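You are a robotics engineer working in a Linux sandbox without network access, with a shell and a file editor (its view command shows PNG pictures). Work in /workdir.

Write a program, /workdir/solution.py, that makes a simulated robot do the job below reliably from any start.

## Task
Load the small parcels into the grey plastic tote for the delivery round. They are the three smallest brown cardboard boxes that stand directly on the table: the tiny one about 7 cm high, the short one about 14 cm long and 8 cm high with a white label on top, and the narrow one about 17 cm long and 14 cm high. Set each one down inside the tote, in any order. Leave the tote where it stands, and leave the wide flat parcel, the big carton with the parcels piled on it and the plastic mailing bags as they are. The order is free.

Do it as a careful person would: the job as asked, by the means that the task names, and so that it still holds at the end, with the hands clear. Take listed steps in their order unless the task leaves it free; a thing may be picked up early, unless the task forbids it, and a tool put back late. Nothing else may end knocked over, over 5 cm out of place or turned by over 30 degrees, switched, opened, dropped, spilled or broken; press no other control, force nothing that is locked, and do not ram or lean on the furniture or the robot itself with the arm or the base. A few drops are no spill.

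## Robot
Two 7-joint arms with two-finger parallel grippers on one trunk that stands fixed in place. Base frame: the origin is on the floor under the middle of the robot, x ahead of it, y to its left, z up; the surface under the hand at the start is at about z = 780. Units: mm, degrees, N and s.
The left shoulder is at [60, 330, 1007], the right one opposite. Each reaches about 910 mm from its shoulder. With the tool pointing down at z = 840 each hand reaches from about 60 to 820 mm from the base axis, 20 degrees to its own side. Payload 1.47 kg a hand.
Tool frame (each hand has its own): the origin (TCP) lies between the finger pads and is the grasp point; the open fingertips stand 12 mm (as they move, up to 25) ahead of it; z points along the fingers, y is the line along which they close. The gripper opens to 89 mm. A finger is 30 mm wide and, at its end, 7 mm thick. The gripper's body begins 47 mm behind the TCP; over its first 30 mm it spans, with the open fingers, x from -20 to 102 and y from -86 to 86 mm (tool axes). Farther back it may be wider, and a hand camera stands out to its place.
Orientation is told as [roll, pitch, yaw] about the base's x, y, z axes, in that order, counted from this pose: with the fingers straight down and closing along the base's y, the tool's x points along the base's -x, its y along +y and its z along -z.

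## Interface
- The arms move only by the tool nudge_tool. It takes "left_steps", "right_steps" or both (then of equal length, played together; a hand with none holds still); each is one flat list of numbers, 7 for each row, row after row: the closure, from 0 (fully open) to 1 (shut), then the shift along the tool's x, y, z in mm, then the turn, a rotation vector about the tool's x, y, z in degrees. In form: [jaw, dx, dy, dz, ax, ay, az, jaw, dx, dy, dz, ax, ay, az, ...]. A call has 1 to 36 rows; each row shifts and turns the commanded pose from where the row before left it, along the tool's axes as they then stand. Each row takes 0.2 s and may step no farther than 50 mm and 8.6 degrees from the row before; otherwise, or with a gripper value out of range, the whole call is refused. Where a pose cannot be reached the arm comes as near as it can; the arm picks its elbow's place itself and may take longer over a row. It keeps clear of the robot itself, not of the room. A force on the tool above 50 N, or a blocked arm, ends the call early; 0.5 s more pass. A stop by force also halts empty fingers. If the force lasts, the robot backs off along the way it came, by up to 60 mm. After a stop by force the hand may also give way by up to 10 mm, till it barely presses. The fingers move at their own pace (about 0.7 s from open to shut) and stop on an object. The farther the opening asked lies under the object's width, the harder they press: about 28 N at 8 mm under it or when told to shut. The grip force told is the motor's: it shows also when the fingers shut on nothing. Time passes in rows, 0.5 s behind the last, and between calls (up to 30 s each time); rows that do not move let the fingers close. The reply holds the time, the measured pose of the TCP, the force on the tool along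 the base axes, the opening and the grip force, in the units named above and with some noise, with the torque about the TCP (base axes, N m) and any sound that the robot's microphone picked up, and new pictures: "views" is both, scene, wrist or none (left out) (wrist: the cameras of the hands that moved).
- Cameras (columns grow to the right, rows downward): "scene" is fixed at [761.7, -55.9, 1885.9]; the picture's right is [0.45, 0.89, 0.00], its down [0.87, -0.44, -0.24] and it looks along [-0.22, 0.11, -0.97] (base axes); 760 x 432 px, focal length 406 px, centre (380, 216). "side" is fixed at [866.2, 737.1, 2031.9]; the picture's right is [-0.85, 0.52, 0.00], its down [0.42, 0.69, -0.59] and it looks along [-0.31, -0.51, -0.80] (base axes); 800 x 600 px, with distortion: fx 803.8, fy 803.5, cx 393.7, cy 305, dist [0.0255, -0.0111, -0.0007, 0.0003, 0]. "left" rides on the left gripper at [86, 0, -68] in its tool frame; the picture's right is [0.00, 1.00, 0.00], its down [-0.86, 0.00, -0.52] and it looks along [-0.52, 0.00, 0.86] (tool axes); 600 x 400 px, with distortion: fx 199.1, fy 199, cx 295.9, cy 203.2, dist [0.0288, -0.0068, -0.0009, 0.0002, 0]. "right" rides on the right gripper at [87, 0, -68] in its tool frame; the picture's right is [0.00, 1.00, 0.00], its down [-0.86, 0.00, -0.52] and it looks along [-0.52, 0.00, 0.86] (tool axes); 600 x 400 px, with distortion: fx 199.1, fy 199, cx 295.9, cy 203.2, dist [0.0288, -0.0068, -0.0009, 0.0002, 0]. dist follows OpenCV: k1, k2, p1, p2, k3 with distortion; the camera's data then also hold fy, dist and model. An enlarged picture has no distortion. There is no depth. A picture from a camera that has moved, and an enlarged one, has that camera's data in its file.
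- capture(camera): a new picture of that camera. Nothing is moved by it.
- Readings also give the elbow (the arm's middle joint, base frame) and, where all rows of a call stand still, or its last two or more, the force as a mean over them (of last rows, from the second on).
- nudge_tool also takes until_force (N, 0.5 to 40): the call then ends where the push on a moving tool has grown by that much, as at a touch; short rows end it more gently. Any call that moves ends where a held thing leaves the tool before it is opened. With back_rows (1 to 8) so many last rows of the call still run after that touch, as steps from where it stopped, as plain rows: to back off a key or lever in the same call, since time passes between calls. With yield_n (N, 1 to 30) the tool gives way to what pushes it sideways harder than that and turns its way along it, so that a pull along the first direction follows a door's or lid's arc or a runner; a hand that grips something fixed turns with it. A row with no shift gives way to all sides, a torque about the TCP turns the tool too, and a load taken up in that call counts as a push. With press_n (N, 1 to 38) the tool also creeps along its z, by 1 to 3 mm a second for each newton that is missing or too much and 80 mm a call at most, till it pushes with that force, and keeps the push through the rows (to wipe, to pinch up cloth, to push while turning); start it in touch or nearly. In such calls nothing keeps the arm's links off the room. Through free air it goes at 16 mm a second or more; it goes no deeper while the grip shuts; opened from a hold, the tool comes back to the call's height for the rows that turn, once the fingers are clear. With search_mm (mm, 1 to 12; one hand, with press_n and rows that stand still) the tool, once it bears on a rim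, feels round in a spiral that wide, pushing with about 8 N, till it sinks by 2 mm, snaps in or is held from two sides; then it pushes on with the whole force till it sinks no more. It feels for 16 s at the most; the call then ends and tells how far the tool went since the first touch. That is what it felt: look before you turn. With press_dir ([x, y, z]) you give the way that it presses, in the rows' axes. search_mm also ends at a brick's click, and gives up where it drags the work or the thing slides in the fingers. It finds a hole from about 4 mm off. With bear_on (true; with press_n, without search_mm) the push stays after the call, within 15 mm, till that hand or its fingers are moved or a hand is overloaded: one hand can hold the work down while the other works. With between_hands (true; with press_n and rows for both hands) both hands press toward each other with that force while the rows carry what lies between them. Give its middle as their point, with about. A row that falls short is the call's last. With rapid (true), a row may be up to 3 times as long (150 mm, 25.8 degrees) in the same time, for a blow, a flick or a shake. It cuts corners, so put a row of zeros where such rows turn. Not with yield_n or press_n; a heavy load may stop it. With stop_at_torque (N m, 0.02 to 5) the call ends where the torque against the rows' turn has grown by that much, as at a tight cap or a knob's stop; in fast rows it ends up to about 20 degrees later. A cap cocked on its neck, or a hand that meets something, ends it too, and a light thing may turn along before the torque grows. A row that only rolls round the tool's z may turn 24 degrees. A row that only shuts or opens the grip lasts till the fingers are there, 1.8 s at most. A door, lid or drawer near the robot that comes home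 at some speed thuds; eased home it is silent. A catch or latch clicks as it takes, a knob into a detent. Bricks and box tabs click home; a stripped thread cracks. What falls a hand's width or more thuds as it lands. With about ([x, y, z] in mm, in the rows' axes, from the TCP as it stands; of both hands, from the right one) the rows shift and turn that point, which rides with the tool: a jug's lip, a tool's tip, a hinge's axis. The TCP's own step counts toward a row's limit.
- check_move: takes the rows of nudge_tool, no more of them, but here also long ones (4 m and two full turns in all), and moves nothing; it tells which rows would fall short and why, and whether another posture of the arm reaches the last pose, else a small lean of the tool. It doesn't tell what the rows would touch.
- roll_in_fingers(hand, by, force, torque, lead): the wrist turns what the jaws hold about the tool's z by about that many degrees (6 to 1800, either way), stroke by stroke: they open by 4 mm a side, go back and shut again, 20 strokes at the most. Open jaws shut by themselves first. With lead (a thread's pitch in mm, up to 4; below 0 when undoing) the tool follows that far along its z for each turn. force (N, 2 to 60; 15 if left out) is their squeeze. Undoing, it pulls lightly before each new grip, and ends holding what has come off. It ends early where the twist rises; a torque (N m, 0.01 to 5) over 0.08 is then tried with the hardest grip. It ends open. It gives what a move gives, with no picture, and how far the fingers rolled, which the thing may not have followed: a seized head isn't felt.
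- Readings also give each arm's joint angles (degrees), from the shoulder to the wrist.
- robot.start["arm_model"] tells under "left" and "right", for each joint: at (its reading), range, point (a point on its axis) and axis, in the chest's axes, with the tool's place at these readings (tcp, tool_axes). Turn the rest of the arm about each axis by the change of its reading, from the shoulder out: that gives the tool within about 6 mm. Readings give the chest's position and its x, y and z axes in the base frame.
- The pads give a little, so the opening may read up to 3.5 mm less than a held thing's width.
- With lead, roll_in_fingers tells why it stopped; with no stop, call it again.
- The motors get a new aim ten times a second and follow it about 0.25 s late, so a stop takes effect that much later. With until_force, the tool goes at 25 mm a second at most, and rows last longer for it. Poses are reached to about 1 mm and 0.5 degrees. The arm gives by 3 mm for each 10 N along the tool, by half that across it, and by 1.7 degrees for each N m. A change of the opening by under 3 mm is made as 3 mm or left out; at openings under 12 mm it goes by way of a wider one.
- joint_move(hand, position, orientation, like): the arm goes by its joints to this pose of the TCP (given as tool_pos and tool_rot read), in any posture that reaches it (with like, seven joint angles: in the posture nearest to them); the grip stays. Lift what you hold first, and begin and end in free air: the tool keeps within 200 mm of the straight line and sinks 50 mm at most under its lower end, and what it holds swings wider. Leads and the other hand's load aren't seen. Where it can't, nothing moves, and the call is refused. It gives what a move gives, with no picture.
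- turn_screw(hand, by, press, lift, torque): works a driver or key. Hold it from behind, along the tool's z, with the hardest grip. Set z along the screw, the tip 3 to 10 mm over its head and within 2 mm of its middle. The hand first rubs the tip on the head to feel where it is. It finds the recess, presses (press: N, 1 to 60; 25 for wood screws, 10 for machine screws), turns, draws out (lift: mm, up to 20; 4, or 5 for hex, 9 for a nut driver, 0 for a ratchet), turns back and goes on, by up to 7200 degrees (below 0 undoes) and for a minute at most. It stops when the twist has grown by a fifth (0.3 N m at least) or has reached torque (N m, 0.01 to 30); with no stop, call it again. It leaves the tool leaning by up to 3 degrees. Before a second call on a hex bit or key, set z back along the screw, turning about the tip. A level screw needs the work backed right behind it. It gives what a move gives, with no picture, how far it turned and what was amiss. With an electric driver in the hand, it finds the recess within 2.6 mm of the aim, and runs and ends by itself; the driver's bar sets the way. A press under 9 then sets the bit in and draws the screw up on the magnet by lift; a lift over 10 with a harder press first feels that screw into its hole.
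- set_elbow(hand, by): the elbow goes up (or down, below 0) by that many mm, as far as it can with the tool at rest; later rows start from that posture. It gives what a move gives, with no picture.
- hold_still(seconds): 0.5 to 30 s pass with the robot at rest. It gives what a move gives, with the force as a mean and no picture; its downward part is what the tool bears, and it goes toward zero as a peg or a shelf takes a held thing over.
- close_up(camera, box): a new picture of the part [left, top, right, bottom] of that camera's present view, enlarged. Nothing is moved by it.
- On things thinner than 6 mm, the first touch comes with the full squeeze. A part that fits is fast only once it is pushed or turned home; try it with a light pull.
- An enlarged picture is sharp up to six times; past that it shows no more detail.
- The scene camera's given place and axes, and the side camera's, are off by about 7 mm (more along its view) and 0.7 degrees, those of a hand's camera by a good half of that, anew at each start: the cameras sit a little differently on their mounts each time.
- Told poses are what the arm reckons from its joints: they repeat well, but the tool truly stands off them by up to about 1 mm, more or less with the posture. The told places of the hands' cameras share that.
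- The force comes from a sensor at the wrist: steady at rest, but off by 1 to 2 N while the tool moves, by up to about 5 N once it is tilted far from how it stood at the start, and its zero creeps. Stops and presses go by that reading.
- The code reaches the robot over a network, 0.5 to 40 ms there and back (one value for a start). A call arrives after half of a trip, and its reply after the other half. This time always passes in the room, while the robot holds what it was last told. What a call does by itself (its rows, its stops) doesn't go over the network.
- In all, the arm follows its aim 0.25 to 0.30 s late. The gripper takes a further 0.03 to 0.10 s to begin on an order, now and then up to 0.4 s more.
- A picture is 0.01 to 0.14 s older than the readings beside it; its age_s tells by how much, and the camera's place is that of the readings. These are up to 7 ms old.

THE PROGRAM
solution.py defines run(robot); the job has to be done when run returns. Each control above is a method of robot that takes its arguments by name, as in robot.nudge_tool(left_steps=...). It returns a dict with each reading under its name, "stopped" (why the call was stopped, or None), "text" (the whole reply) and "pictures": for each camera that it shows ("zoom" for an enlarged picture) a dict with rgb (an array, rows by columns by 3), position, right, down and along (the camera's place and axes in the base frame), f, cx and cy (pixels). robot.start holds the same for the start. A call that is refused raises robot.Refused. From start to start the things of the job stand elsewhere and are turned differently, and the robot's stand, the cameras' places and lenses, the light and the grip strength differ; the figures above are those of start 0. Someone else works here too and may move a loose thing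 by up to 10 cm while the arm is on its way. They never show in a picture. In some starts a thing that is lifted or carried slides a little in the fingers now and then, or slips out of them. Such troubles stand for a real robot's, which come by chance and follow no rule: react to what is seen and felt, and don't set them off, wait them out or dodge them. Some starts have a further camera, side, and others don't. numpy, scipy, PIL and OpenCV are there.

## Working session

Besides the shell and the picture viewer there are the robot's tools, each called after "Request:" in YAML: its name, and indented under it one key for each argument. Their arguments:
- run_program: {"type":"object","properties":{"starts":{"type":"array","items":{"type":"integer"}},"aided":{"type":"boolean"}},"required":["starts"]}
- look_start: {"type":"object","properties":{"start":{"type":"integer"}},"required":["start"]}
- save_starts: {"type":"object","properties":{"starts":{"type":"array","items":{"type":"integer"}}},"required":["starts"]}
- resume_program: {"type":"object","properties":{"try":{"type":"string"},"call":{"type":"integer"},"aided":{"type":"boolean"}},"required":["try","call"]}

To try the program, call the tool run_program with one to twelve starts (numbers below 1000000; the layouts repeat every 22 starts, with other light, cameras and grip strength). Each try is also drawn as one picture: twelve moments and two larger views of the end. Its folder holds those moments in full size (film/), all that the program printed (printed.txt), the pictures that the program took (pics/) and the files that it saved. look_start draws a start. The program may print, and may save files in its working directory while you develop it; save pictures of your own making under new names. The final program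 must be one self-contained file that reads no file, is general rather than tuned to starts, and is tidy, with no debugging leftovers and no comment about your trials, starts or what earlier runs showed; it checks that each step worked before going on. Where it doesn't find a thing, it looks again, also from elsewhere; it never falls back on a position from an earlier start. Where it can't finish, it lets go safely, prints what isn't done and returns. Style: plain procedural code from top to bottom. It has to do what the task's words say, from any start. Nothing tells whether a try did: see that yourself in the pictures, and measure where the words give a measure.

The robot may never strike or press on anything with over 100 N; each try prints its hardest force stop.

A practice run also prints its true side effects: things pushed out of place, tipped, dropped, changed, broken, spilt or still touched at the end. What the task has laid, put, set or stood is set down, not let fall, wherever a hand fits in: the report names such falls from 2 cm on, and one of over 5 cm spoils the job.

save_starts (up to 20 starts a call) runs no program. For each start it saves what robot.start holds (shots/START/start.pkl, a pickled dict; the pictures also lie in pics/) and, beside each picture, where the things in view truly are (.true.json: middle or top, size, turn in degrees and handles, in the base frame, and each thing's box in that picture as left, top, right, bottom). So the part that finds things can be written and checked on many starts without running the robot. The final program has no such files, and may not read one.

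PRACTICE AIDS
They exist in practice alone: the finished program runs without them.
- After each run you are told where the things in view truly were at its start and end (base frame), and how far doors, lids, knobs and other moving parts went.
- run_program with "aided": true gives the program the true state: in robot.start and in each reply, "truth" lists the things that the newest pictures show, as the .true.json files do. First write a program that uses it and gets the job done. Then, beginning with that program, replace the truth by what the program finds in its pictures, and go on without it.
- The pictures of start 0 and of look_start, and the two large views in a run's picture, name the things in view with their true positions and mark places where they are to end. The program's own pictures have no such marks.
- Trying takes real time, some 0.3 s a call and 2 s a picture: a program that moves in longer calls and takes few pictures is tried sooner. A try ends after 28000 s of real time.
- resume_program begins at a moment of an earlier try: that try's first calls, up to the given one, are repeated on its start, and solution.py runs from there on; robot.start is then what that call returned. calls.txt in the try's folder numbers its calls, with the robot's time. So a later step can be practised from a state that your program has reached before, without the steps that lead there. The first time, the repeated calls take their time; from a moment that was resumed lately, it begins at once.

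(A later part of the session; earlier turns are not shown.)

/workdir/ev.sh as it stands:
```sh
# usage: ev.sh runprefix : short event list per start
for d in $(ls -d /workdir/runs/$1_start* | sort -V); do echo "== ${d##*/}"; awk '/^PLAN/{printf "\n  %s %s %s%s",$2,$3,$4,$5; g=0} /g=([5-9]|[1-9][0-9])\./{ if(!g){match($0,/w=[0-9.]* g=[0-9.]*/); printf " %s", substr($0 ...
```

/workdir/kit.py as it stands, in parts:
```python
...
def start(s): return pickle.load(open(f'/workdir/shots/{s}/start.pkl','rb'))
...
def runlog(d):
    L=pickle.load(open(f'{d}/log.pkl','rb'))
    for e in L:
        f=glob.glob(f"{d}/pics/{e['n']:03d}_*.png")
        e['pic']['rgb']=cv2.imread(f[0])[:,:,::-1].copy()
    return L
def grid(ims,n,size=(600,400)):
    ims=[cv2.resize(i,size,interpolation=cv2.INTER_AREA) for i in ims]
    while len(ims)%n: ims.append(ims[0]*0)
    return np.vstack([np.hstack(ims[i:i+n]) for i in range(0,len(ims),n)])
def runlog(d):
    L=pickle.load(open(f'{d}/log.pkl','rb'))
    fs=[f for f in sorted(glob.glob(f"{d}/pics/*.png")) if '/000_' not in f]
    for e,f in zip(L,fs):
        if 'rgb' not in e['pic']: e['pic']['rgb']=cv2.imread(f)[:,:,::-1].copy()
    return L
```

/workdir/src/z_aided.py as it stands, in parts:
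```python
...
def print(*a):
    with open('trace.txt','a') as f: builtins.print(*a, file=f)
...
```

```bash
cd /workdir; ls runs/007_start6 runs/007_start6/film runs/007_start6/pics; sh ev.sh 007; cut -c1-260 runs/007_start6/trace.txt | head -80
```

```text
runs/007_start6:
calls.txt
film
film.png
log.pkl
pics
printed.txt
solution.py
trace.txt

runs/007_start6/film:
00_0s.png
01_12s.png
02_33s.png
03_55s.png
04_70s.png
05_80s.png
06_98s.png
07_113s.png
08_131s.png
09_158s.png
10_187s.png
11_200s.png

runs/007_start6/pics:
000_left.json
000_left.png
000_right.json
000_right.png
000_scene.json
000_scene.png
000_side.json
000_side.png
005_scene.json
005_scene.png
007_right.json
007_right.png
010_right.json
010_right.png
012_right.json
012_right.png
015_right.json
015_right.png
017_right.json
017_right.png
021_right.json
021_right.png
025_right.json
025_right.png
026_scene.json
026_scene.png
035_right.json
035_right.png
036_scene.json
036_scene.png
039_right.json
039_right.png
041_right.json
041_right.png
045_right.json
045_right.png
047_right.json
047_right.png
048_scene.json
048_scene.png
054_right.json
054_right.png
055_scene.json
055_scene.png
057_right.json
057_right.png
060_right.json
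060_right.png
064_right.json
064_right.png
068_right.json
068_right.png
069_scene.json
069_scene.png
078_right.json
078_right.png
079_scene.json
079_scene.png
083_left.json
083_left.png
085_left.json
085_left.png
089_left.json
089_left.png
091_left.json
091_left.png
092_scene.json
092_scene.png
097_left.json
097_left.png
098_scene.json
098_scene.png
100_left.json
100_left.png
102_left.json
102_left.png
106_left.json
106_left.png
108_left.json
108_left.png
110_left.json
110_left.png
114_left.json
114_left.png
116_left.json
116_left.png
118_left.json
118_left.png
122_left.json
122_left.png
124_left.json
124_left.png
126_left.json
126_left.png
130_left.json
130_left.png
132_left.json
132_left.png
134_left.json
134_left.png
138_left.json
138_left.png
141_right.json
141_right.png
144_scene.json
144_scene.png
== 007_start2
 short right (180,0, w=81.5 g=13.4 land -0.3
 tiny right (180,35, w=68.0 g=27.7 SLIP@814.3, -217.3, 991.5, 68.9, 36.0 off [277.8, 129.8, -4.0, -297.0, 0.0, 0.0, 0.0]
 tiny right (180,25, w=68.3 g=28.0 land 11.1
 narrow right (180,15, w=79.9 g=27.9 land 10.4
== 007_start3
 tiny right (180,40, w=68.0 g=27.7 land 8.9
 short right (180,0, w=81.7 g=13.2 land 10.8
 narrow left (0,0, w=80.2 g=27.4 land 20.2
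== 007_start4
 tiny right (0,10, w=68.0 g=27.9 land -0.1
 short left (0,20, w=81.2 g=16.0 land 7.4
 narrow left (180,0, w=79.9 g=27.9 SLIP@526.6, 175.6, 1036.5, 73.0, -0.1 off [184.4, 256.4, -4.5, 80.0, 0.0, 0.0, 0.0]
 narrow left (180,0, w=79.9 g=28.1 SLIP@538.2, 174.8, 1057.8, 71.1, -0.1 off [181.4, 258.4, -4.5, 81.0, 0.0, 0.0, 0.0]
 narrow left (180,0, w=79.9 g=28.0 land 5.7
== 007_start5
 short right (0,0, w=81.2 g=16.0 land 6.2
 tiny right (180,40, w=68.0 g=27.8 land 15.3
 narrow left (0,0, w=80.1 g=27.9 land 23.6
== 007_start6
 tiny right (180,5, w=68.0 g=28.4 land -0.6
 short right (180,15, w=81.6 g=12.2 SLIP@752.4, -141.8, 1067.4, 81.8, 18.2 TEXT ['heard: thud'] off [370.0, 177.0, -4.5, 74.0, 0.0, 0.0, 0.0]
 short right (180,30, w=81.6 g=12.9 land 10.9
 narrow left (180,0, w=80.0 g=27.5 SLIP@600.0, 108.0, 1085.6, -95.1, 0.1 off [45.0, 284.0, -33.5, 169.0, 0.0, 0.0, 0.0]
 narrow left (0,0,
 narrow left (0,0,
 narrow left (0,0,
 narrow left (0,0,
 narrow left (0,0,
== 007_start7
 tiny right (180,35, w=68.0 g=27.4 land 0.0
 short left (180,5, w=81.3 g=15.8 land -0.4
 narrow right (0,0, w=79.9 g=28.5 land -1.1
== 007_start8
 tiny right (180,0, w=68.0 g=27.5 land 0.2
 short right (0,25, TEXT ['the right forearm leant on something, up to 20 N'] w=81.6 g=13.4 TEXT ['the right forearm leant on something, up to 5 N'] TOTE MOVED [ 2. -10. 0. -1. 0. 0. 0.] land 0.4
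 narrow left (180,0, w=80.4 g=27.6 land 4.9
== 007_start9
 tiny right (180,35, w=68.1 g=27.6 land -0.1
 short right (0,0, w=81.3 g=15.7 land 0.4
 narrow right (180,0, w=80.4 g=27.3 land -0.4
  [5.2] left n=23 {} pose=[330.1, 499.8, 1199.9, 30.2, 0.0] w=88.8 g=0.1 F=[0.1, 0.0, -0.1] T=[0.0, 0.02, -0.01] q=[-36, -24, 2, 102, 1, 103, -3] stop=
  [12.3] right n=33 {} pose=[329.6, -600.0, 1201.6, -45.2, 0.1] w=88.8 g=0.0 F=[0.2, 0.0, -0.2] T=[0.0, 0.03, 0.01] q=[5, -18, -38, 91, -11, 103, 11] stop=
  [15.3] right n=12 {} pose=[418.8, -249.6, 1199.4, 0.1, 24.8] w=88.8 g=0.0 F=[0.1, -0.2, -0.2] T=[0.04, -0.02, 0.02] q=[22, -37, -3, 119, -10, 74, 20] stop=
  [17.5] right n=8 {} pose=[600.6, -320.3, 1200.9, 14.8, 39.8] w=88.8 g=0.2 F=[0.2, 0.2, 0.1] T=[-0.01, 0.02, 0.0] q=[29, -16, -27, 110, 2, 45, -16] stop=
  [20.6] right n=13 {} pose=[558.5, 60.2, 1200.0, 0.3, 35.2] w=88.8 g=0.1 F=[0.2, -0.1, 0.0] T=[0.03, 0.0, 0.03] q=[36, 14, 13, 73, -30, 70, 52] stop=
PLAN tiny right (180, 5, np.float64(-20.0)) [328.0, -202.0, 784.0, 180.0, 100.0, 68.0, 66.0] 3.1 6.7 cpu 2.6
  [26.6] right n=14 {} pose=[639.5, -178.8, 975.1, -3.0, 5.0] w=81.9 g=0.1 F=[0.1, -0.1, 0.1] T=[0.03, 0.01, 0.0] q=[17, 21, -2, 89, -1, 65, 18] stop=
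  [28.4] right n=6 {} pose=[639.6, -179.1, 878.7, -3.0, 5.0] w=81.9 g=0.0 F=[0.2, -0.2, 0.0] T=[0.03, 0.03, 0.0] q=[17, 26, -2, 98, -1, 51, 18] stop=
  [32.5] right n=18 {'until_force': 6} pose=[640.2, -179.4, 821.2, -2.9, 5.0] w=81.9 g=0.1 F=[0.0, -0.1, 0.1] T=[0.01, 0.0, 0.0] q=[17, 31, -2, 101, -1, 44, 19] stop=
  [34.0] right n=3 {} pose=[640.1, -179.3, 821.3, -2.9, 5.0] w=68.0 g=28.4 F=[-0.1, 0.0, 0.1] T=[0.0, -0.01, 0.0] q=[17, 31, -2, 101, -1, 44, 19] stop=
  [36.8] right n=11 {} pose=[639.7, -179.5, 1047.2, -3.0, 5.0] w=68.0 g=28.0 F=[0.0, 0.0, -0.8] T=[0.01, -0.01, 0.0] q=[16, 21, -2, 78, -1, 76, 18] stop=
  [39.8] right n=12 {} pose=[347.9, -201.6, 1046.1, -0.2, 4.9] w=68.0 g=28.0 F=[0.1, -0.1, -0.9] T=[0.01, 0.0, -0.01] q=[22, -36, 3, 137, 0, 75, 24] stop=
  [48.6] right n=13 {'until_force': 6} pose=[348.8, -201.2, 857.2, -0.3, 4.9] w=68.0 g=27.7 F=[0.0, 0.1, -0.7] T=[-0.01, -0.01, 0.0] q=[21, -23, 4, 161, 0, 38, 25] stop=
  [52.1] right n=19 {'until_force': 4} pose=[347.8, -202.6, 825.6, 0.3, 5.0] w=68.0 g=28.0 F=[0.1, 0.1, 0.6] T=[-0.03, -0.01, 0.01] q=[20, -18, 5, 163, -1, 30, 26] stop=stopped in row 15 (right hand): the force on the tool changed by as much as was asked; the 
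LANDED -0.6499999999999773
  [53.4] right n=3 {} pose=[347.8, -202.5, 825.6, 0.3, 5.0] w=81.9 g=0.0 F=[0.3, 0.0, 0.4] T=[0.0, 0.05, 0.0] q=[20, -18, 5, 163, -1, 30, 26] stop=
  [55.4] right n=7 {} pose=[347.1, -202.7, 875.9, 0.2, 5.4] w=81.9 g=0.0 F=[0.2, 0.1, 0.0] T=[-0.02, 0.03, 0.0] q=[21, -27, 4, 160, 0, 42, 25] stop=
  [57.7] right n=9 {} pose=[348.9, -201.8, 1119.9, 0.3, 4.9] w=81.9 g=0.1 F=[0.1, 0.1, 0.0] T=[-0.01, 0.02, -0.01] q=[20, -34, 4, 124, 0, 86, 23] stop=
  [59.2] right n=3 {} pose=[348.9, -201.8, 1119.8, 0.3, 4.9] w=88.8 g=0.1 F=[0.1, -0.1, 0.2] T=[0.01, 0.02, 0.0] q=[20, -34, 4, 124, 0, 86, 23] stop=
PLACED off by [0.0, -1.0, 0.0, -360.0, 0.0, 0.0, 0.0]
PLAN short right (180, 15, np.float64(0.0)) [424.0, -322.0, 784.0, 180.0, 142.0, 83.0, 85.0] 1.2 2.7 cpu 0.4
  [64.5] right n=21 {} pose=[753.4, -142.5, 993.8, 82.2, 16.1] w=88.8 g=0.1 F=[-0.1, 0.0, 0.1] T=[-0.01, -0.01, -0.02] q=[13, 54, -7, 36, 20, 84, -75] stop=
  [66.2] right n=6 {} pose=[752.7, -142.5, 896.2, 81.6, 15.1] w=88.8 g=0.1 F=[0.0, 0.2, 0.2] T=[-0.04, 0.01, -0.01] q=[16, 55, -12, 49, 25, 73, -78] stop=
  [70.2] right n=17 {'until_force': 6} pose=[752.4, -143.9, 844.4, 82.3, 15.1] w=88.8 g=0.1 F=[0.0, 0.0, 0.0] T=[0.0, 0.0, 0.0] q=[16, 56, -10, 54, 25, 67, -81] stop=
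  [71.5] right n=3 {} pose=[752.6, -143.8, 845.3, 82.1, 15.1] w=81.6 g=12.2 F=[-1.0, -0.5, 2.6] T=[-0.01, 0.08, -0.03] q=[16, 56, -10, 54, 25, 67, -81] stop=
  [74.0] right n=11 {} pose=[752.4, -141.8, 1067.4, 81.8, 18.2] w=76.8 g=0.1 F=[-0.3, 0.0, 0.2] T=[-0.01, -0.03, -0.02] q=[13, 49, -9, 34, 22, 85, -74] stop=stopped in row 11 (right hand): the held thing left the tool; the commanded pose is now the measured on
     TEXT ['heard: thud']
LOST
  [75.4] right n=3 {} pose=[752.6, -141.8, 1067.3, 81.8, 18.2] w=88.8 g=0.0 F=[-0.2, -0.1, 0.2] T=[0.0, -0.02, -0.01] q=[13, 49, -9, 34, 22, 85, -74] stop=
  [77.3] right n=7 {} pose=[752.5, -141.3, 1117.4, 81.2, 22.8] w=88.8 g=0.0 F=[-0.3, 0.1, 0.2] T=[-0.03, -0.04, -0.03] q=[12, 45, -7, 34, 24, 83, -75] stop=
  [78.7] right n=4 {} pose=[752.7, -141.9, 1120.1, 81.1, 23.3] w=88.8 g=0.1 F=[-0.2, -0.1, 0.2] T=[0.01, -0.03, -0.02] q=[12, 44, -7, 36, 24, 82, -76] stop=
  [79.8] right n=3 {} pose=[752.6, -141.8, 1120.0, 81.1, 23.3] w=88.8 g=0.1 F=[-0.3, 0.1, 0.2] T=[-0.03, -0.05, -0.04] q=[12, 44, -7, 36, 24, 82, -76] stop=
PLACED off by [370.0, 177.0, -4.5, 74.0, 0.0, 0.0, 0.0]
PLAN short right (180, 30, np.float64(0.0)) [412.0, -322.0, 784.0, 180.0, 142.0, 83.0, 85.0] 2.5 4.0 cpu 0.3
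  [84.1] right n=17 {} pose=[794.0, -144.9, 994.7, 74.0, 31.4] w=88.8 g=0.0 F=[-0.2, 0.2, 0.2] T=[-0.04, -0.02, -0.03] q=[7, 57, -2, 35, 31, 75, -74] stop=
  [85.9] right n=6 {} pose=[793.2, -145.9, 896.4, 74.0, 30.0] w=88.8 g=0.0 F=[-0.1, 0.0, 0.2] T=[-0.02, -0.02, -0.02] q=[9, 59, -5, 45, 35, 68, -79] stop=
  [89.6] right n=16 {'until_force': 6} pose=[793.5, -145.2, 847.3, 74.0, 29.9] w=88.8 g=0.1 F=[-0.2, -0.1, 0.3] T=[-0.03, -0.03, -0.03] q=[9, 61, -4, 49, 36, 62, -82] stop=
  [91.0] right n=3 {} pose=[793.8, -145.0, 847.9, 74.1, 30.0] w=81.6 g=12.9 F=[0.4, 0.0, 1.5] T=[0.07, -0.14, -0.02] q=[9, 61, -4, 49, 36, 62, -82] stop=
  [93.7] right n=11 {} pose=[794.4, -144.5, 1071.6, 73.5, 34.1] w=81.6 g=11.7 F=[-0.1, 0.1, -0.9] T=[-0.04, -0.01, -0.03] q=[7, 53, -3, 32, 32, 76, -73] stop=
  [98.1] right n=19 {} pose=[412.0, -322.5, 1071.8, 0.2, 30.2] w=81.6 g=11.9 F=[-0.2, -0.1, -0.8] T=[0.02, -0.01, 0.02] q=[-11, -50, 10, 150, 11, 50, -8] stop=
TILTED {'name': 'short parcel', 'centre': [412.0, -322.0, 1036.0], 'size': [83.0, 142.0, 85.0], 'yaw': 90.0, 'tilt': 2, 'foot_top_z': [991.0, 1082.0]}
  [106.9] right n=13 {'until_force': 6} pose=[411.5, -322.7, 881.8, 0.1, 29.8] w=81.6 g=12.2 F=[-0.1, 0.0, -0.8] T=[0.0, 0.0, 0.01] q=[-4, -31, 11, 173, 17, 8, -10] stop=
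  [109.5] right n=19 {'until_force': 4} pose=[411.7, -322.9, 862.4, 0.1, 29.8] w=81.6 g=11.8 F=[0.1, 0.0, -0.9] T=[0.02, 0.01, 0.02] q=[-2, -25, 10, 174, 18, 1, -10] stop=stopped in row 11 (right hand): the force on the tool changed by as much as was asked; th
LANDED 10.899999999999977
  [110.8] right n=3 {} pose=[411.8, -322.9, 862.4, 0.1, 29.8] w=88.8 g=0.0 F=[0.0, 0.0, 0.1] T=[0.02, -0.01, 0.01] q=[-2, -25, 10, 174, 18, 1, -10] stop=
  [112.8] right n=7 {} pose=[411.7, -322.3, 912.9, 0.0, 29.9] w=88.8 g=0.1 F=[-0.2, -0.1, 0.1] T=[0.02, -0.03, 0.02] q=[-6, -38, 11, 171, 16, 17, -9] stop=
  [114.9] right n=8 {} pose=[411.6, -322.4, 1119.5, 0.1, 29.9] w=88.8 g=0.1 F=[0.2, -0.1, 0.1] T=[0.02, 0.02, 0.02] q=[-10, -49, 8, 142, 9, 57, -6] stop=
  [116.0] right n=3 {} pose=[411.5, -322.4, 1119.4, 0.1, 29.9] w=88.8 g=0.1 F=[0.0, -0.1, 0.1] T=[0.03, -0.01, 0.02] q=[-10, -49, 8, 142, 9, 57, -6] stop=
PLACED off by [-1.0, -1.0, -0.5, 0.0, 0.0, 0.0, 0.0]
PLAN narrow left (180, 0, np.float64(0.0)) [436.0, -166.0, 784.0, 90.0, 168.0, 80.0, 139.0] 1.5 1.5 cpu 0.2
  [119.0] right n=11 {} pose=[329.5, -599.4, 1200.9, -44.9, 0.0] w=88.8 g=0.2 F=[-0.1, -0.2, 0.3] T=[0.03, -0.01, 0.0] q=[-33, -13, -10, 92, -2, 101, 2] stop=
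  [123.8] left n=21 {} pose=[600.0, 106.8, 1048.5, -95.1, 0.1] w=88.8 g=0.1 F=[0.0, 0.2, 0.3] T=[-0.02, 0.01, -0.01] q=[1, 24, 29, 74, -12, 84, -66] stop=
  [125.5] left n=6 {} pose=[600.0, 107.2, 950.1, -95.1, 0.1] w=88.8 g=0.1 F=[0.1, 0.1, 0.1] T=[-0.02, 0.02, -0.01] q=[-2, 26, 31, 89, -14, 69, -64] stop=
  [129.7] left n=18 {'until_force': 6} pose=[599.9, 107.7, 893.3, -95.1, 0.1] w=88.8 g=0.0 F=[0.1, 0.3, 0.2] T=[-0.04, 0.02, -0.01] q=[-2, 29, 30, 95, -16, 61, -63] stop=
  [131.1] left n=3 {} pose=[600.1, 107.2, 893.8, -94.7, -0.3] w=80.0 g=27.5 F=[0.2, -0.1, 0.3] T=[-0.27, -0.12, -0.08] q=[-2, 29, 30, 94, -16, 61, -62] stop=
  [133.0] left n=11 {} pose=[600.0, 108.0, 1085.6, -95.1, 0.1] w=43.2 g=3.0 F=[0.1, 0.3, 0.2] T=[-0.03, 0.01, -0.01] q=[2, 26, 31, 66, -13, 91, -66] stop=stopped in row 7 (left hand): the held thing left the tool; the commanded pose is now the measured one
TILTED {'name': 'narrow parcel', 'centre': [481.0, 118.0, 820.0], 'size': [80.0, 168.0, 139.0], 'yaw': 169.0, 'tilt': 90, 'foot_top_z': [780.0, 860.0]}
LOST
  [135.0] left n=3 {} pose=[599.9, 107.8, 1085.7, -95.2, 0.1] w=88.8 g=0.0 F=[0.0, 0.0, 0.0] T=[0.0, 0.0, -0.02] q=[2, 26, 31, 66, -13, 92, -66] stop=
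  [136.9] left n=7 {} pose=[599.9, 108.3, 1135.6, -95.2, 0.1] w=88.8 g=0.0 F=[0.0, 0.1, 0.1] T=[-0.01, 0.01, -0.01] q=[6, 31, 30, 50, -15, 102, -66] stop=
  [138.3] left n=4 {} pose=[599.7, 107.1, 1119.7, -95.2, 0.1] w=88.8 g=0.1 F=[0.0, 0.3, 0.2] T=[-0.03, 0.0, -0.01] q=[5, 29, 30, 55, -14, 99, -66] stop=
  [139.4] left n=3 {} pose=[599.7, 107.1, 1119.8, -95.2, 0.1] w=88.8 g=0.0 F=[0.1, 0.3, 0.2] T=[-0.03, 0.01, 0.0] q=[5, 29, 30, 55, -14, 99, -66] stop=
TILTED {'name': 'narrow parcel', 'centre': [481.0, 118.0, 820.0], 'size': [80.0, 168.0, 139.0], 'yaw': 169.0, 'tilt': 90, 'foot_top_z': [780.0, 860.0]}
PLACED off by [45.0, 284.0, -33.5, 169.0, 0.0, 0.0, 0.0]
TILTED {'name': 'narrow parcel', 'centre': [481.0, 118.0, 820.0], 'size': [80.0, 168.0, 139.0], 'yaw': 169.0, 'tilt': 90, 'foot_top_z': [780.0, 860.0]}
PLAN narrow left (0, 0, np.float64(0.0)) [436.0, -166.0, 784.0, -90.0, 168.0, 80.0, 139.0] 1.5 1.5 cpu 0.3
  [142.3] left n=10 {} pose=[481.3, 118.0, 1019.3, -100.9, -0.1] w=88.8 g=0.1 F=[0.0, 0.3, 0.2] T=[-0.04, 0.0, -0.01] q=[-5, -1, 32, 110, 1, 72, -75] stop=
TILTED {'name': 'narrow parcel', 'centre': [481.0, 118.0, 820.0], 'size': [80.0, 168.0, 139.0], 'yaw': 169.0, 'tilt': 90, 'foot_top_z': [780.0, 860.0]}
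  [144.0] left n=6 {} pose=[481.2, 117.9, 921.4, -100.9, 0.2] w=88.8 g=0.0 F=[0.0, 0.3, 0.2] T=[-0.03, 0.0, 0.0] q=[-4, 4, 31, 121, -2, 56, -73] stop=
TILTED {'name': 'narrow parcel', 'centre': [481.0, 118.0, 820.0], 'size': [80.0, 168.0, 139.0], 'yaw': 169.0, 'tilt': 90, 'foot_top_z': [780.0, 860.0]}
  [147.6] left n=18 {'until_force': 6} pose=[481.4, 117.2, 872.3, -100.9, 0.2] w=88.8 g=0.0 F=[-0.1, 0.2, 0.9] T=[0.0, 0.03, 0.0] q=[-3, 8, 31, 125, -6, 48, -70] stop=stopped in row 15 (left hand): the force on the tool changed by as much as was asked; the com
  [149.1] left n=5 {} pose=[480.8, 118.2, 949.3, -101.4, -0.3] w=88.8 g=0.0 F=[0.1, 0.3, 0.1] T=[-0.03, 0.02, -0.02] q=[-4, 2, 31, 118, -1, 60, -74] stop=
TILTED {'name': 'narrow parcel', 'centre': [481.0, 118.0, 820.0], 'size': [80.0, 168.0, 139.0], 'yaw': 170.0, 'tilt': 90, 'foot_top_z': [780.0, 860.0]}
PLAN narrow left (0, 0, np.float64(0.0)) [436.0, -166.0, 784.0, -90.0, 168.0, 80.0, 139.0] 1.5 1.5 cpu 0.2
  [152.1] left n=11 {} pose=[481.3, 117.6, 1019.5, -99.7, -0.0] w=88.8 g=0.0 F=[-0.1, 0.2, 0.1] T=[-0.03, -0.01, -0.01] q=[-3, -1, 29, 109, 1, 72, -74] stop=
TILTED {'name': 'narrow parcel', 'centre': [481.0, 118.0, 820.0], 'size': [80.0, 168.0, 139.0], 'yaw': 170.0, 'tilt': 90, 'foot_top_z': [780.0, 860.0]}
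  [153.9] left n=6 {} pose=[480.7, 118.5, 921.2, -100.2, -0.1] w=88.8 g=0.2 F=[0.0, 0.3, 0.1] T=[-0.03, 0.0, 0.0] q=[-2, 4, 29, 121, -2, 56, -72] stop=
TILTED {'name': 'narrow parcel', 'centre': [481.0, 118.0, 820.0], 'size': [80.0, 168.0, 139.0], 'yaw': 170.0, 'tilt': 90, 'foot_top_z': [780.0, 860.0]}
  [157.5] left n=18 {'until_force': 6} pose=[481.3, 117.8, 872.2, -100.2, -0.1] w=88.8 g=0.3 F=[0.1, 0.4, 0.6] T=[-0.05, 0.01, 0.0] q=[-1, 8, 28, 125, -6, 48, -69] stop=stopped in row 15 (left hand): the force on the tool changed by as much as was asked; the c
  [159.1] left n=5 {} pose=[480.9, 118.5, 949.0, -99.7, 0.3] w=88.8 g=0.0 F=[-0.1, 0.3, 0.1] T=[-0.04, 0.0, -0.01] q=[-2, 2, 29, 118, 0, 60, -73] stop=
```

View /workdir/start0/pics/000_side.png

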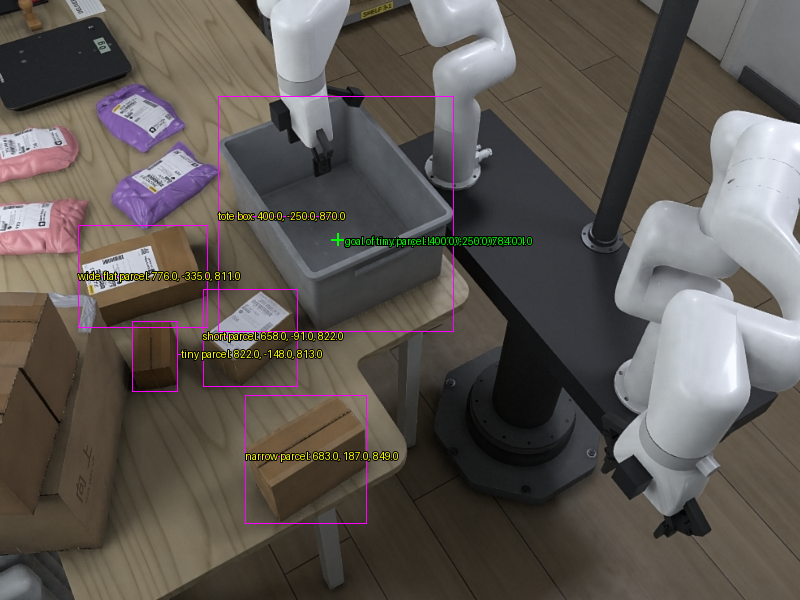

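View /workdir/runs/007_start6/film.png

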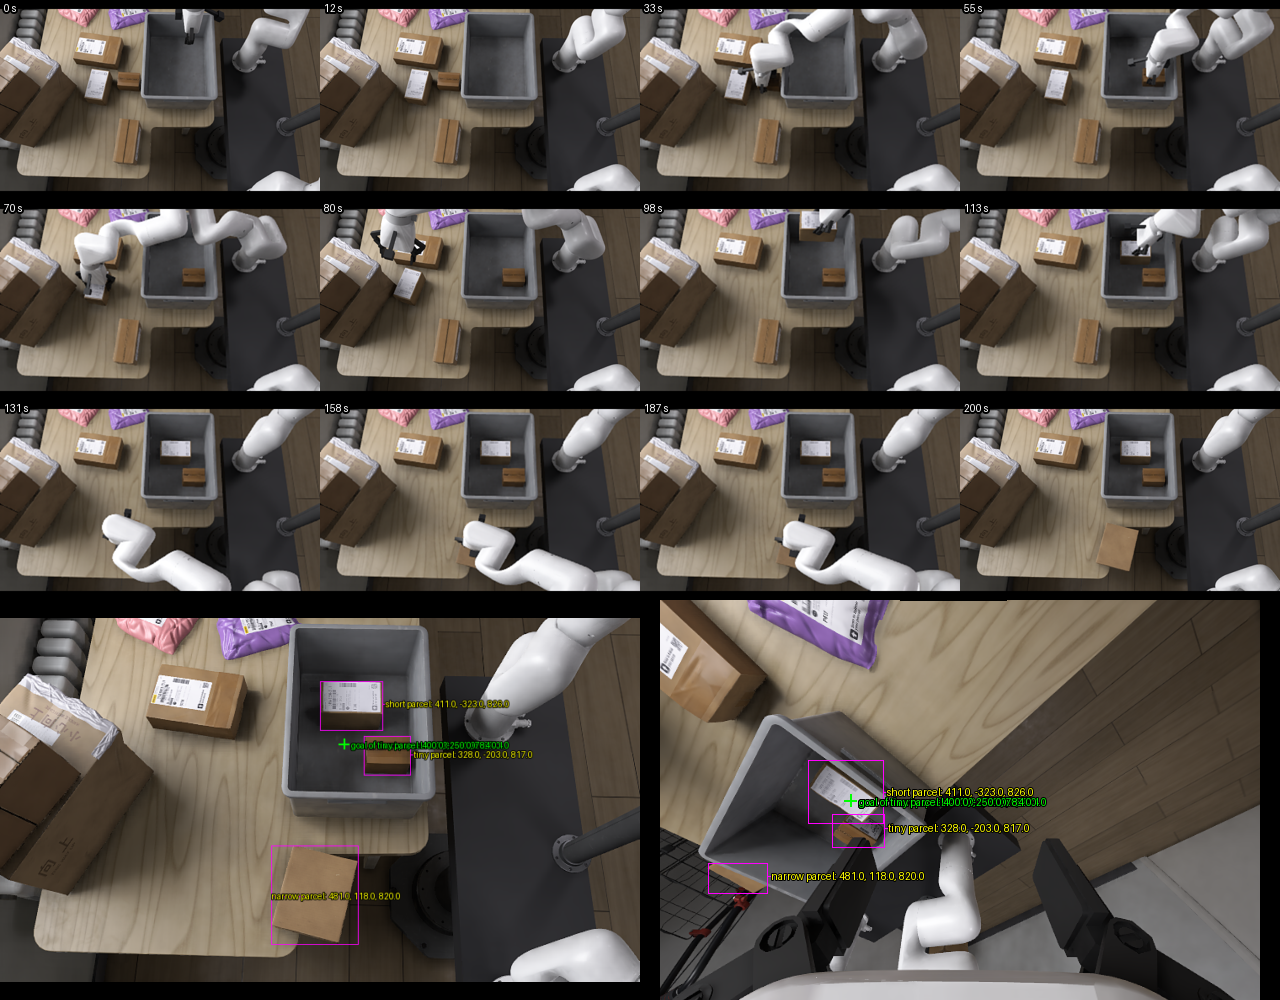

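```bash
cd /workdir; cat runs/007_start6/printed.txt | head -30; python3 -c "
from kit import *
s=start(0)
print(json.dumps(s['arm_model']['right'],default=lambda a:np.round(a,3).tolist()))
print(json.dumps(s['arm_model']['left'],default=lambda a:np.round(a,3).tolist()))
print(s.keys())
"; grep -n "forearm" -B3 -A3 runs/007_start8/trace.txt | cut -c1-260
```

```text
{"at": [94.3, -43.25, -58.16, 117.21, -35.57, 89.21, -134.74], "range": [[-175.0, 175.0], [-116.0, 118.0], [-175.0, 175.0], [-3.0, 181.0], [-175.0, 175.0], [-95.0, 178.0], [-175.0, 175.0]], "point": [[60.0, -330.0, 0.0], [60.0, -330.0, 0.0], [75.1, -530.2, 213.4], [118.0, -506.7, 232.4], [391.8, -294.9, 291.4], [391.8, -294.9, 291.4], [445.4, -240.7, 194.6]], "axis": [[0.0, 0.0, 1.0], [-0.9972, -0.075, 0.0], [0.0514, -0.6833, 0.7284], [-0.5724, 0.5775, 0.5821], [0.7043, 0.7098, -0.0116], [-0.7099, 0.7043, 0.0005], [0.0012, 0.0019, -1.0]], "slides": [false, false, false, false, false, false, false], "tcp": [445.6, -240.4, 44.8], "tool_axes": [[-1.0, 0.0006, -0.0012], [0.0006, 1.0, 0.0019], [0.0012, 0.0019, -1.0]]}
{"at": [-37.68, -14.91, 3.48, 111.22, 0.89, 83.64, 145.61], "range": [[-175.0, 175.0], [-116.0, 118.0], [-175.0, 175.0], [-3.0, 181.0], [-175.0, 175.0], [-95.0, 178.0], [-175.0, 175.0]], "point": [[60.0, 330.0, 0.0], [60.0, 330.0, 0.0], [0.3, 283.9, 283.1], [42.3, 312.3, 296.6], [330.9, 508.5, 335.9], [330.9, 508.5, 335.9], [393.7, 551.5, 238.9]], "axis": [[0.0, 0.0, -1.0], [-0.6112, 0.7915, 0.0], [0.2037, 0.1573, -0.9663], [-0.5636, 0.8259, 0.0156], [-0.82, -0.5617, 0.1102], [-0.5651, 0.825, 0.0001], [-0.0004, -0.0004, 1.0]], "slides": [false, false, false, false, false, false, false], "tcp": [393.7, 551.6, 89.1], "tool_axes": [[-1.0, -0.0004, -0.0004], [-0.0004, 1.0, 0.0004], [0.0004, 0.0004, -1.0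]]}
dict_keys(['stopped', 'text', 't', 'left_tool_pos', 'left_tool_rot', 'left_ft_force', 'left_ft_torque', 'left_width', 'left_gripper_force', 'left_joint angles', 'left_elbow', 'right_tool_pos', 'right_tool_rot', 'right_ft_force', 'right_ft_torque', 'right_width', 'right_gripper_force', 'right_joint angles', 'right_elbow', 'chest position', 'chest axes', 'pictures', 'arm_model'])
22-  [64.3] right n=23 {} pose=[739.4, -83.7, 996.8, 96.0, 26.1] w=88.8 g=0.1 F=[0.1, 0.0, 0.4] T=[-0.04, 0.02, 0.01] q=[-5, 67, 71, 31, -39, 88, -70] stop=
23-  [66.1] right n=6 {} pose=[738.9, -84.5, 896.2, 95.9, 25.0] w=88.8 g=0.0 F=[0.0, 0.0, 0.4] T=[-0.03, 0.0, 0.02] q=[-11, 75, 75, 43, -46, 81, -67] stop=
24-  [69.9] right n=16 {'until_force': 6} pose=[739.0, -83.7, 846.1, 96.0, 25.0] w=88.8 g=0.1 F=[0.0, 0.1, 0.4] T=[-0.04, 0.0, 0.02] q=[-12, 78, 73, 47, -46, 76, -68] stop=
25:     TEXT ['the right forearm leant on something, up to 20 N']
26-  [71.3] right n=3 {} pose=[738.9, -84.5, 846.6, 96.0, 25.0] w=81.6 g=13.4 F=[0.2, -0.3, 0.6] T=[-0.01, 0.0, 0.01] q=[-12, 78, 73, 47, -46, 76, -68] stop=
27:     TEXT ['the right forearm leant on something, up to 5 N']
28-  [74.1] right n=11 {} pose=[739.2, -83.4, 1070.5, 95.6, 26.9] w=81.6 g=13.5 F=[0.2, 0.0, -0.8] T=[-0.04, 0.04, 0.03] q=[-5, 62, 73, 31, -39, 87, -70] stop=
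29-  [78.9] right n=21 {} pose=[417.1, -303.5, 1070.0, -1.9, 24.8] w=81.6 g=13.2 F=[0.4, 0.4, -1.1] T=[-0.05, 0.06, -0.03] q=[-126, 55, 148, 142, -42, 68, 40] stop=
30-TOTE MOVED [  2. -10.   0.  -1.   0.   0.   0.]
```

```bash
cd /workdir; python3 -c "
from kit import *
ims=[]
for s in (3,5,8):
    L=runlog(f'runs/007_start{s}')
    print([ (e['tag'],e['cam']) for e in L][:12])
    ims+=[e['pic']['rgb'] for e in L if e['tag'].startswith('survey')]
cv2.imwrite('my/a.png',grid(ims,3)[:,:,::-1])
"
```

```text
[('parked', 'scene'), ('survey0', 'right'), ('survey1', 'right'), ('survey2', 'right'), ('high_tiny', 'right'), ('low_tiny', 'right'), ('shut_tiny', 'right'), ('held_tiny', 'right'), ('over_tiny', 'scene'), ('after_tiny', 'right'), ('after_tiny', 'scene'), ('high_short', 'right')]
[('parked', 'scene'), ('survey0', 'right'), ('survey1', 'right'), ('survey2', 'right'), ('high_short', 'right'), ('low_short', 'right'), ('shut_short', 'right'), ('held_short', 'right'), ('over_short', 'scene'), ('after_short', 'right'), ('after_short', 'scene'), ('high_tiny', 'right')]
[('parked', 'scene'), ('survey0', 'right'), ('survey1', 'right'), ('survey2', 'right'), ('high_tiny', 'right'), ('low_tiny', 'right'), ('shut_tiny', 'right'), ('held_tiny', 'right'), ('over_tiny', 'scene'), ('after_tiny', 'right'), ('after_tiny', 'scene'), ('high_short', 'right')]
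```

View /workdir/my/a.png

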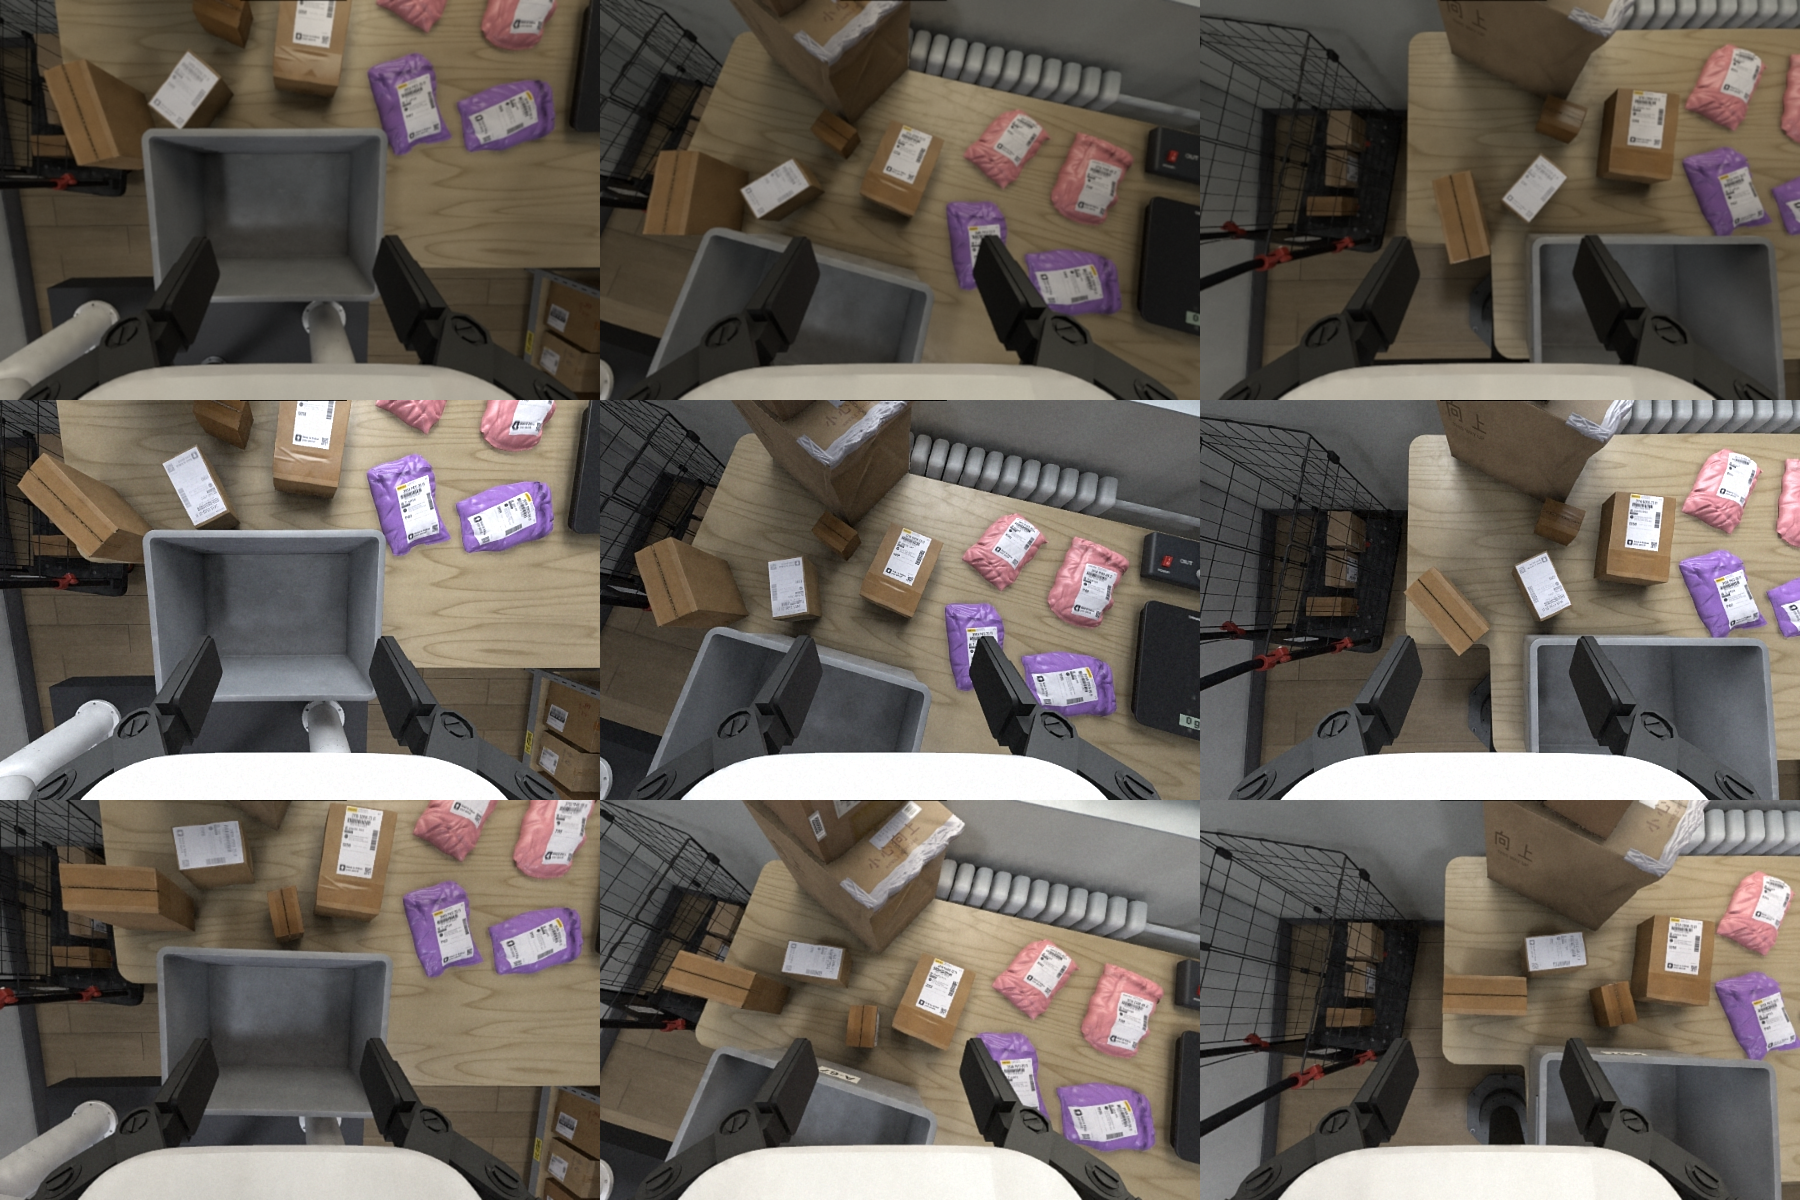

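```bash
cd /workdir; python3 -c "
from kit import *
ims=[]
for s,n in ((3,'short'),(5,'tiny'),(8,'narrow')):
    L=runlog(f'runs/007_start{s}')
    ims+=[e['pic']['rgb'] for e in L if e['tag'] in ('high_'+n,'low_'+n,'after_'+n) and e['cam']!='scene']
cv2.imwrite('my/a.png',grid(ims,3)[:,:,::-1])
"
```

```text
(no output)
```

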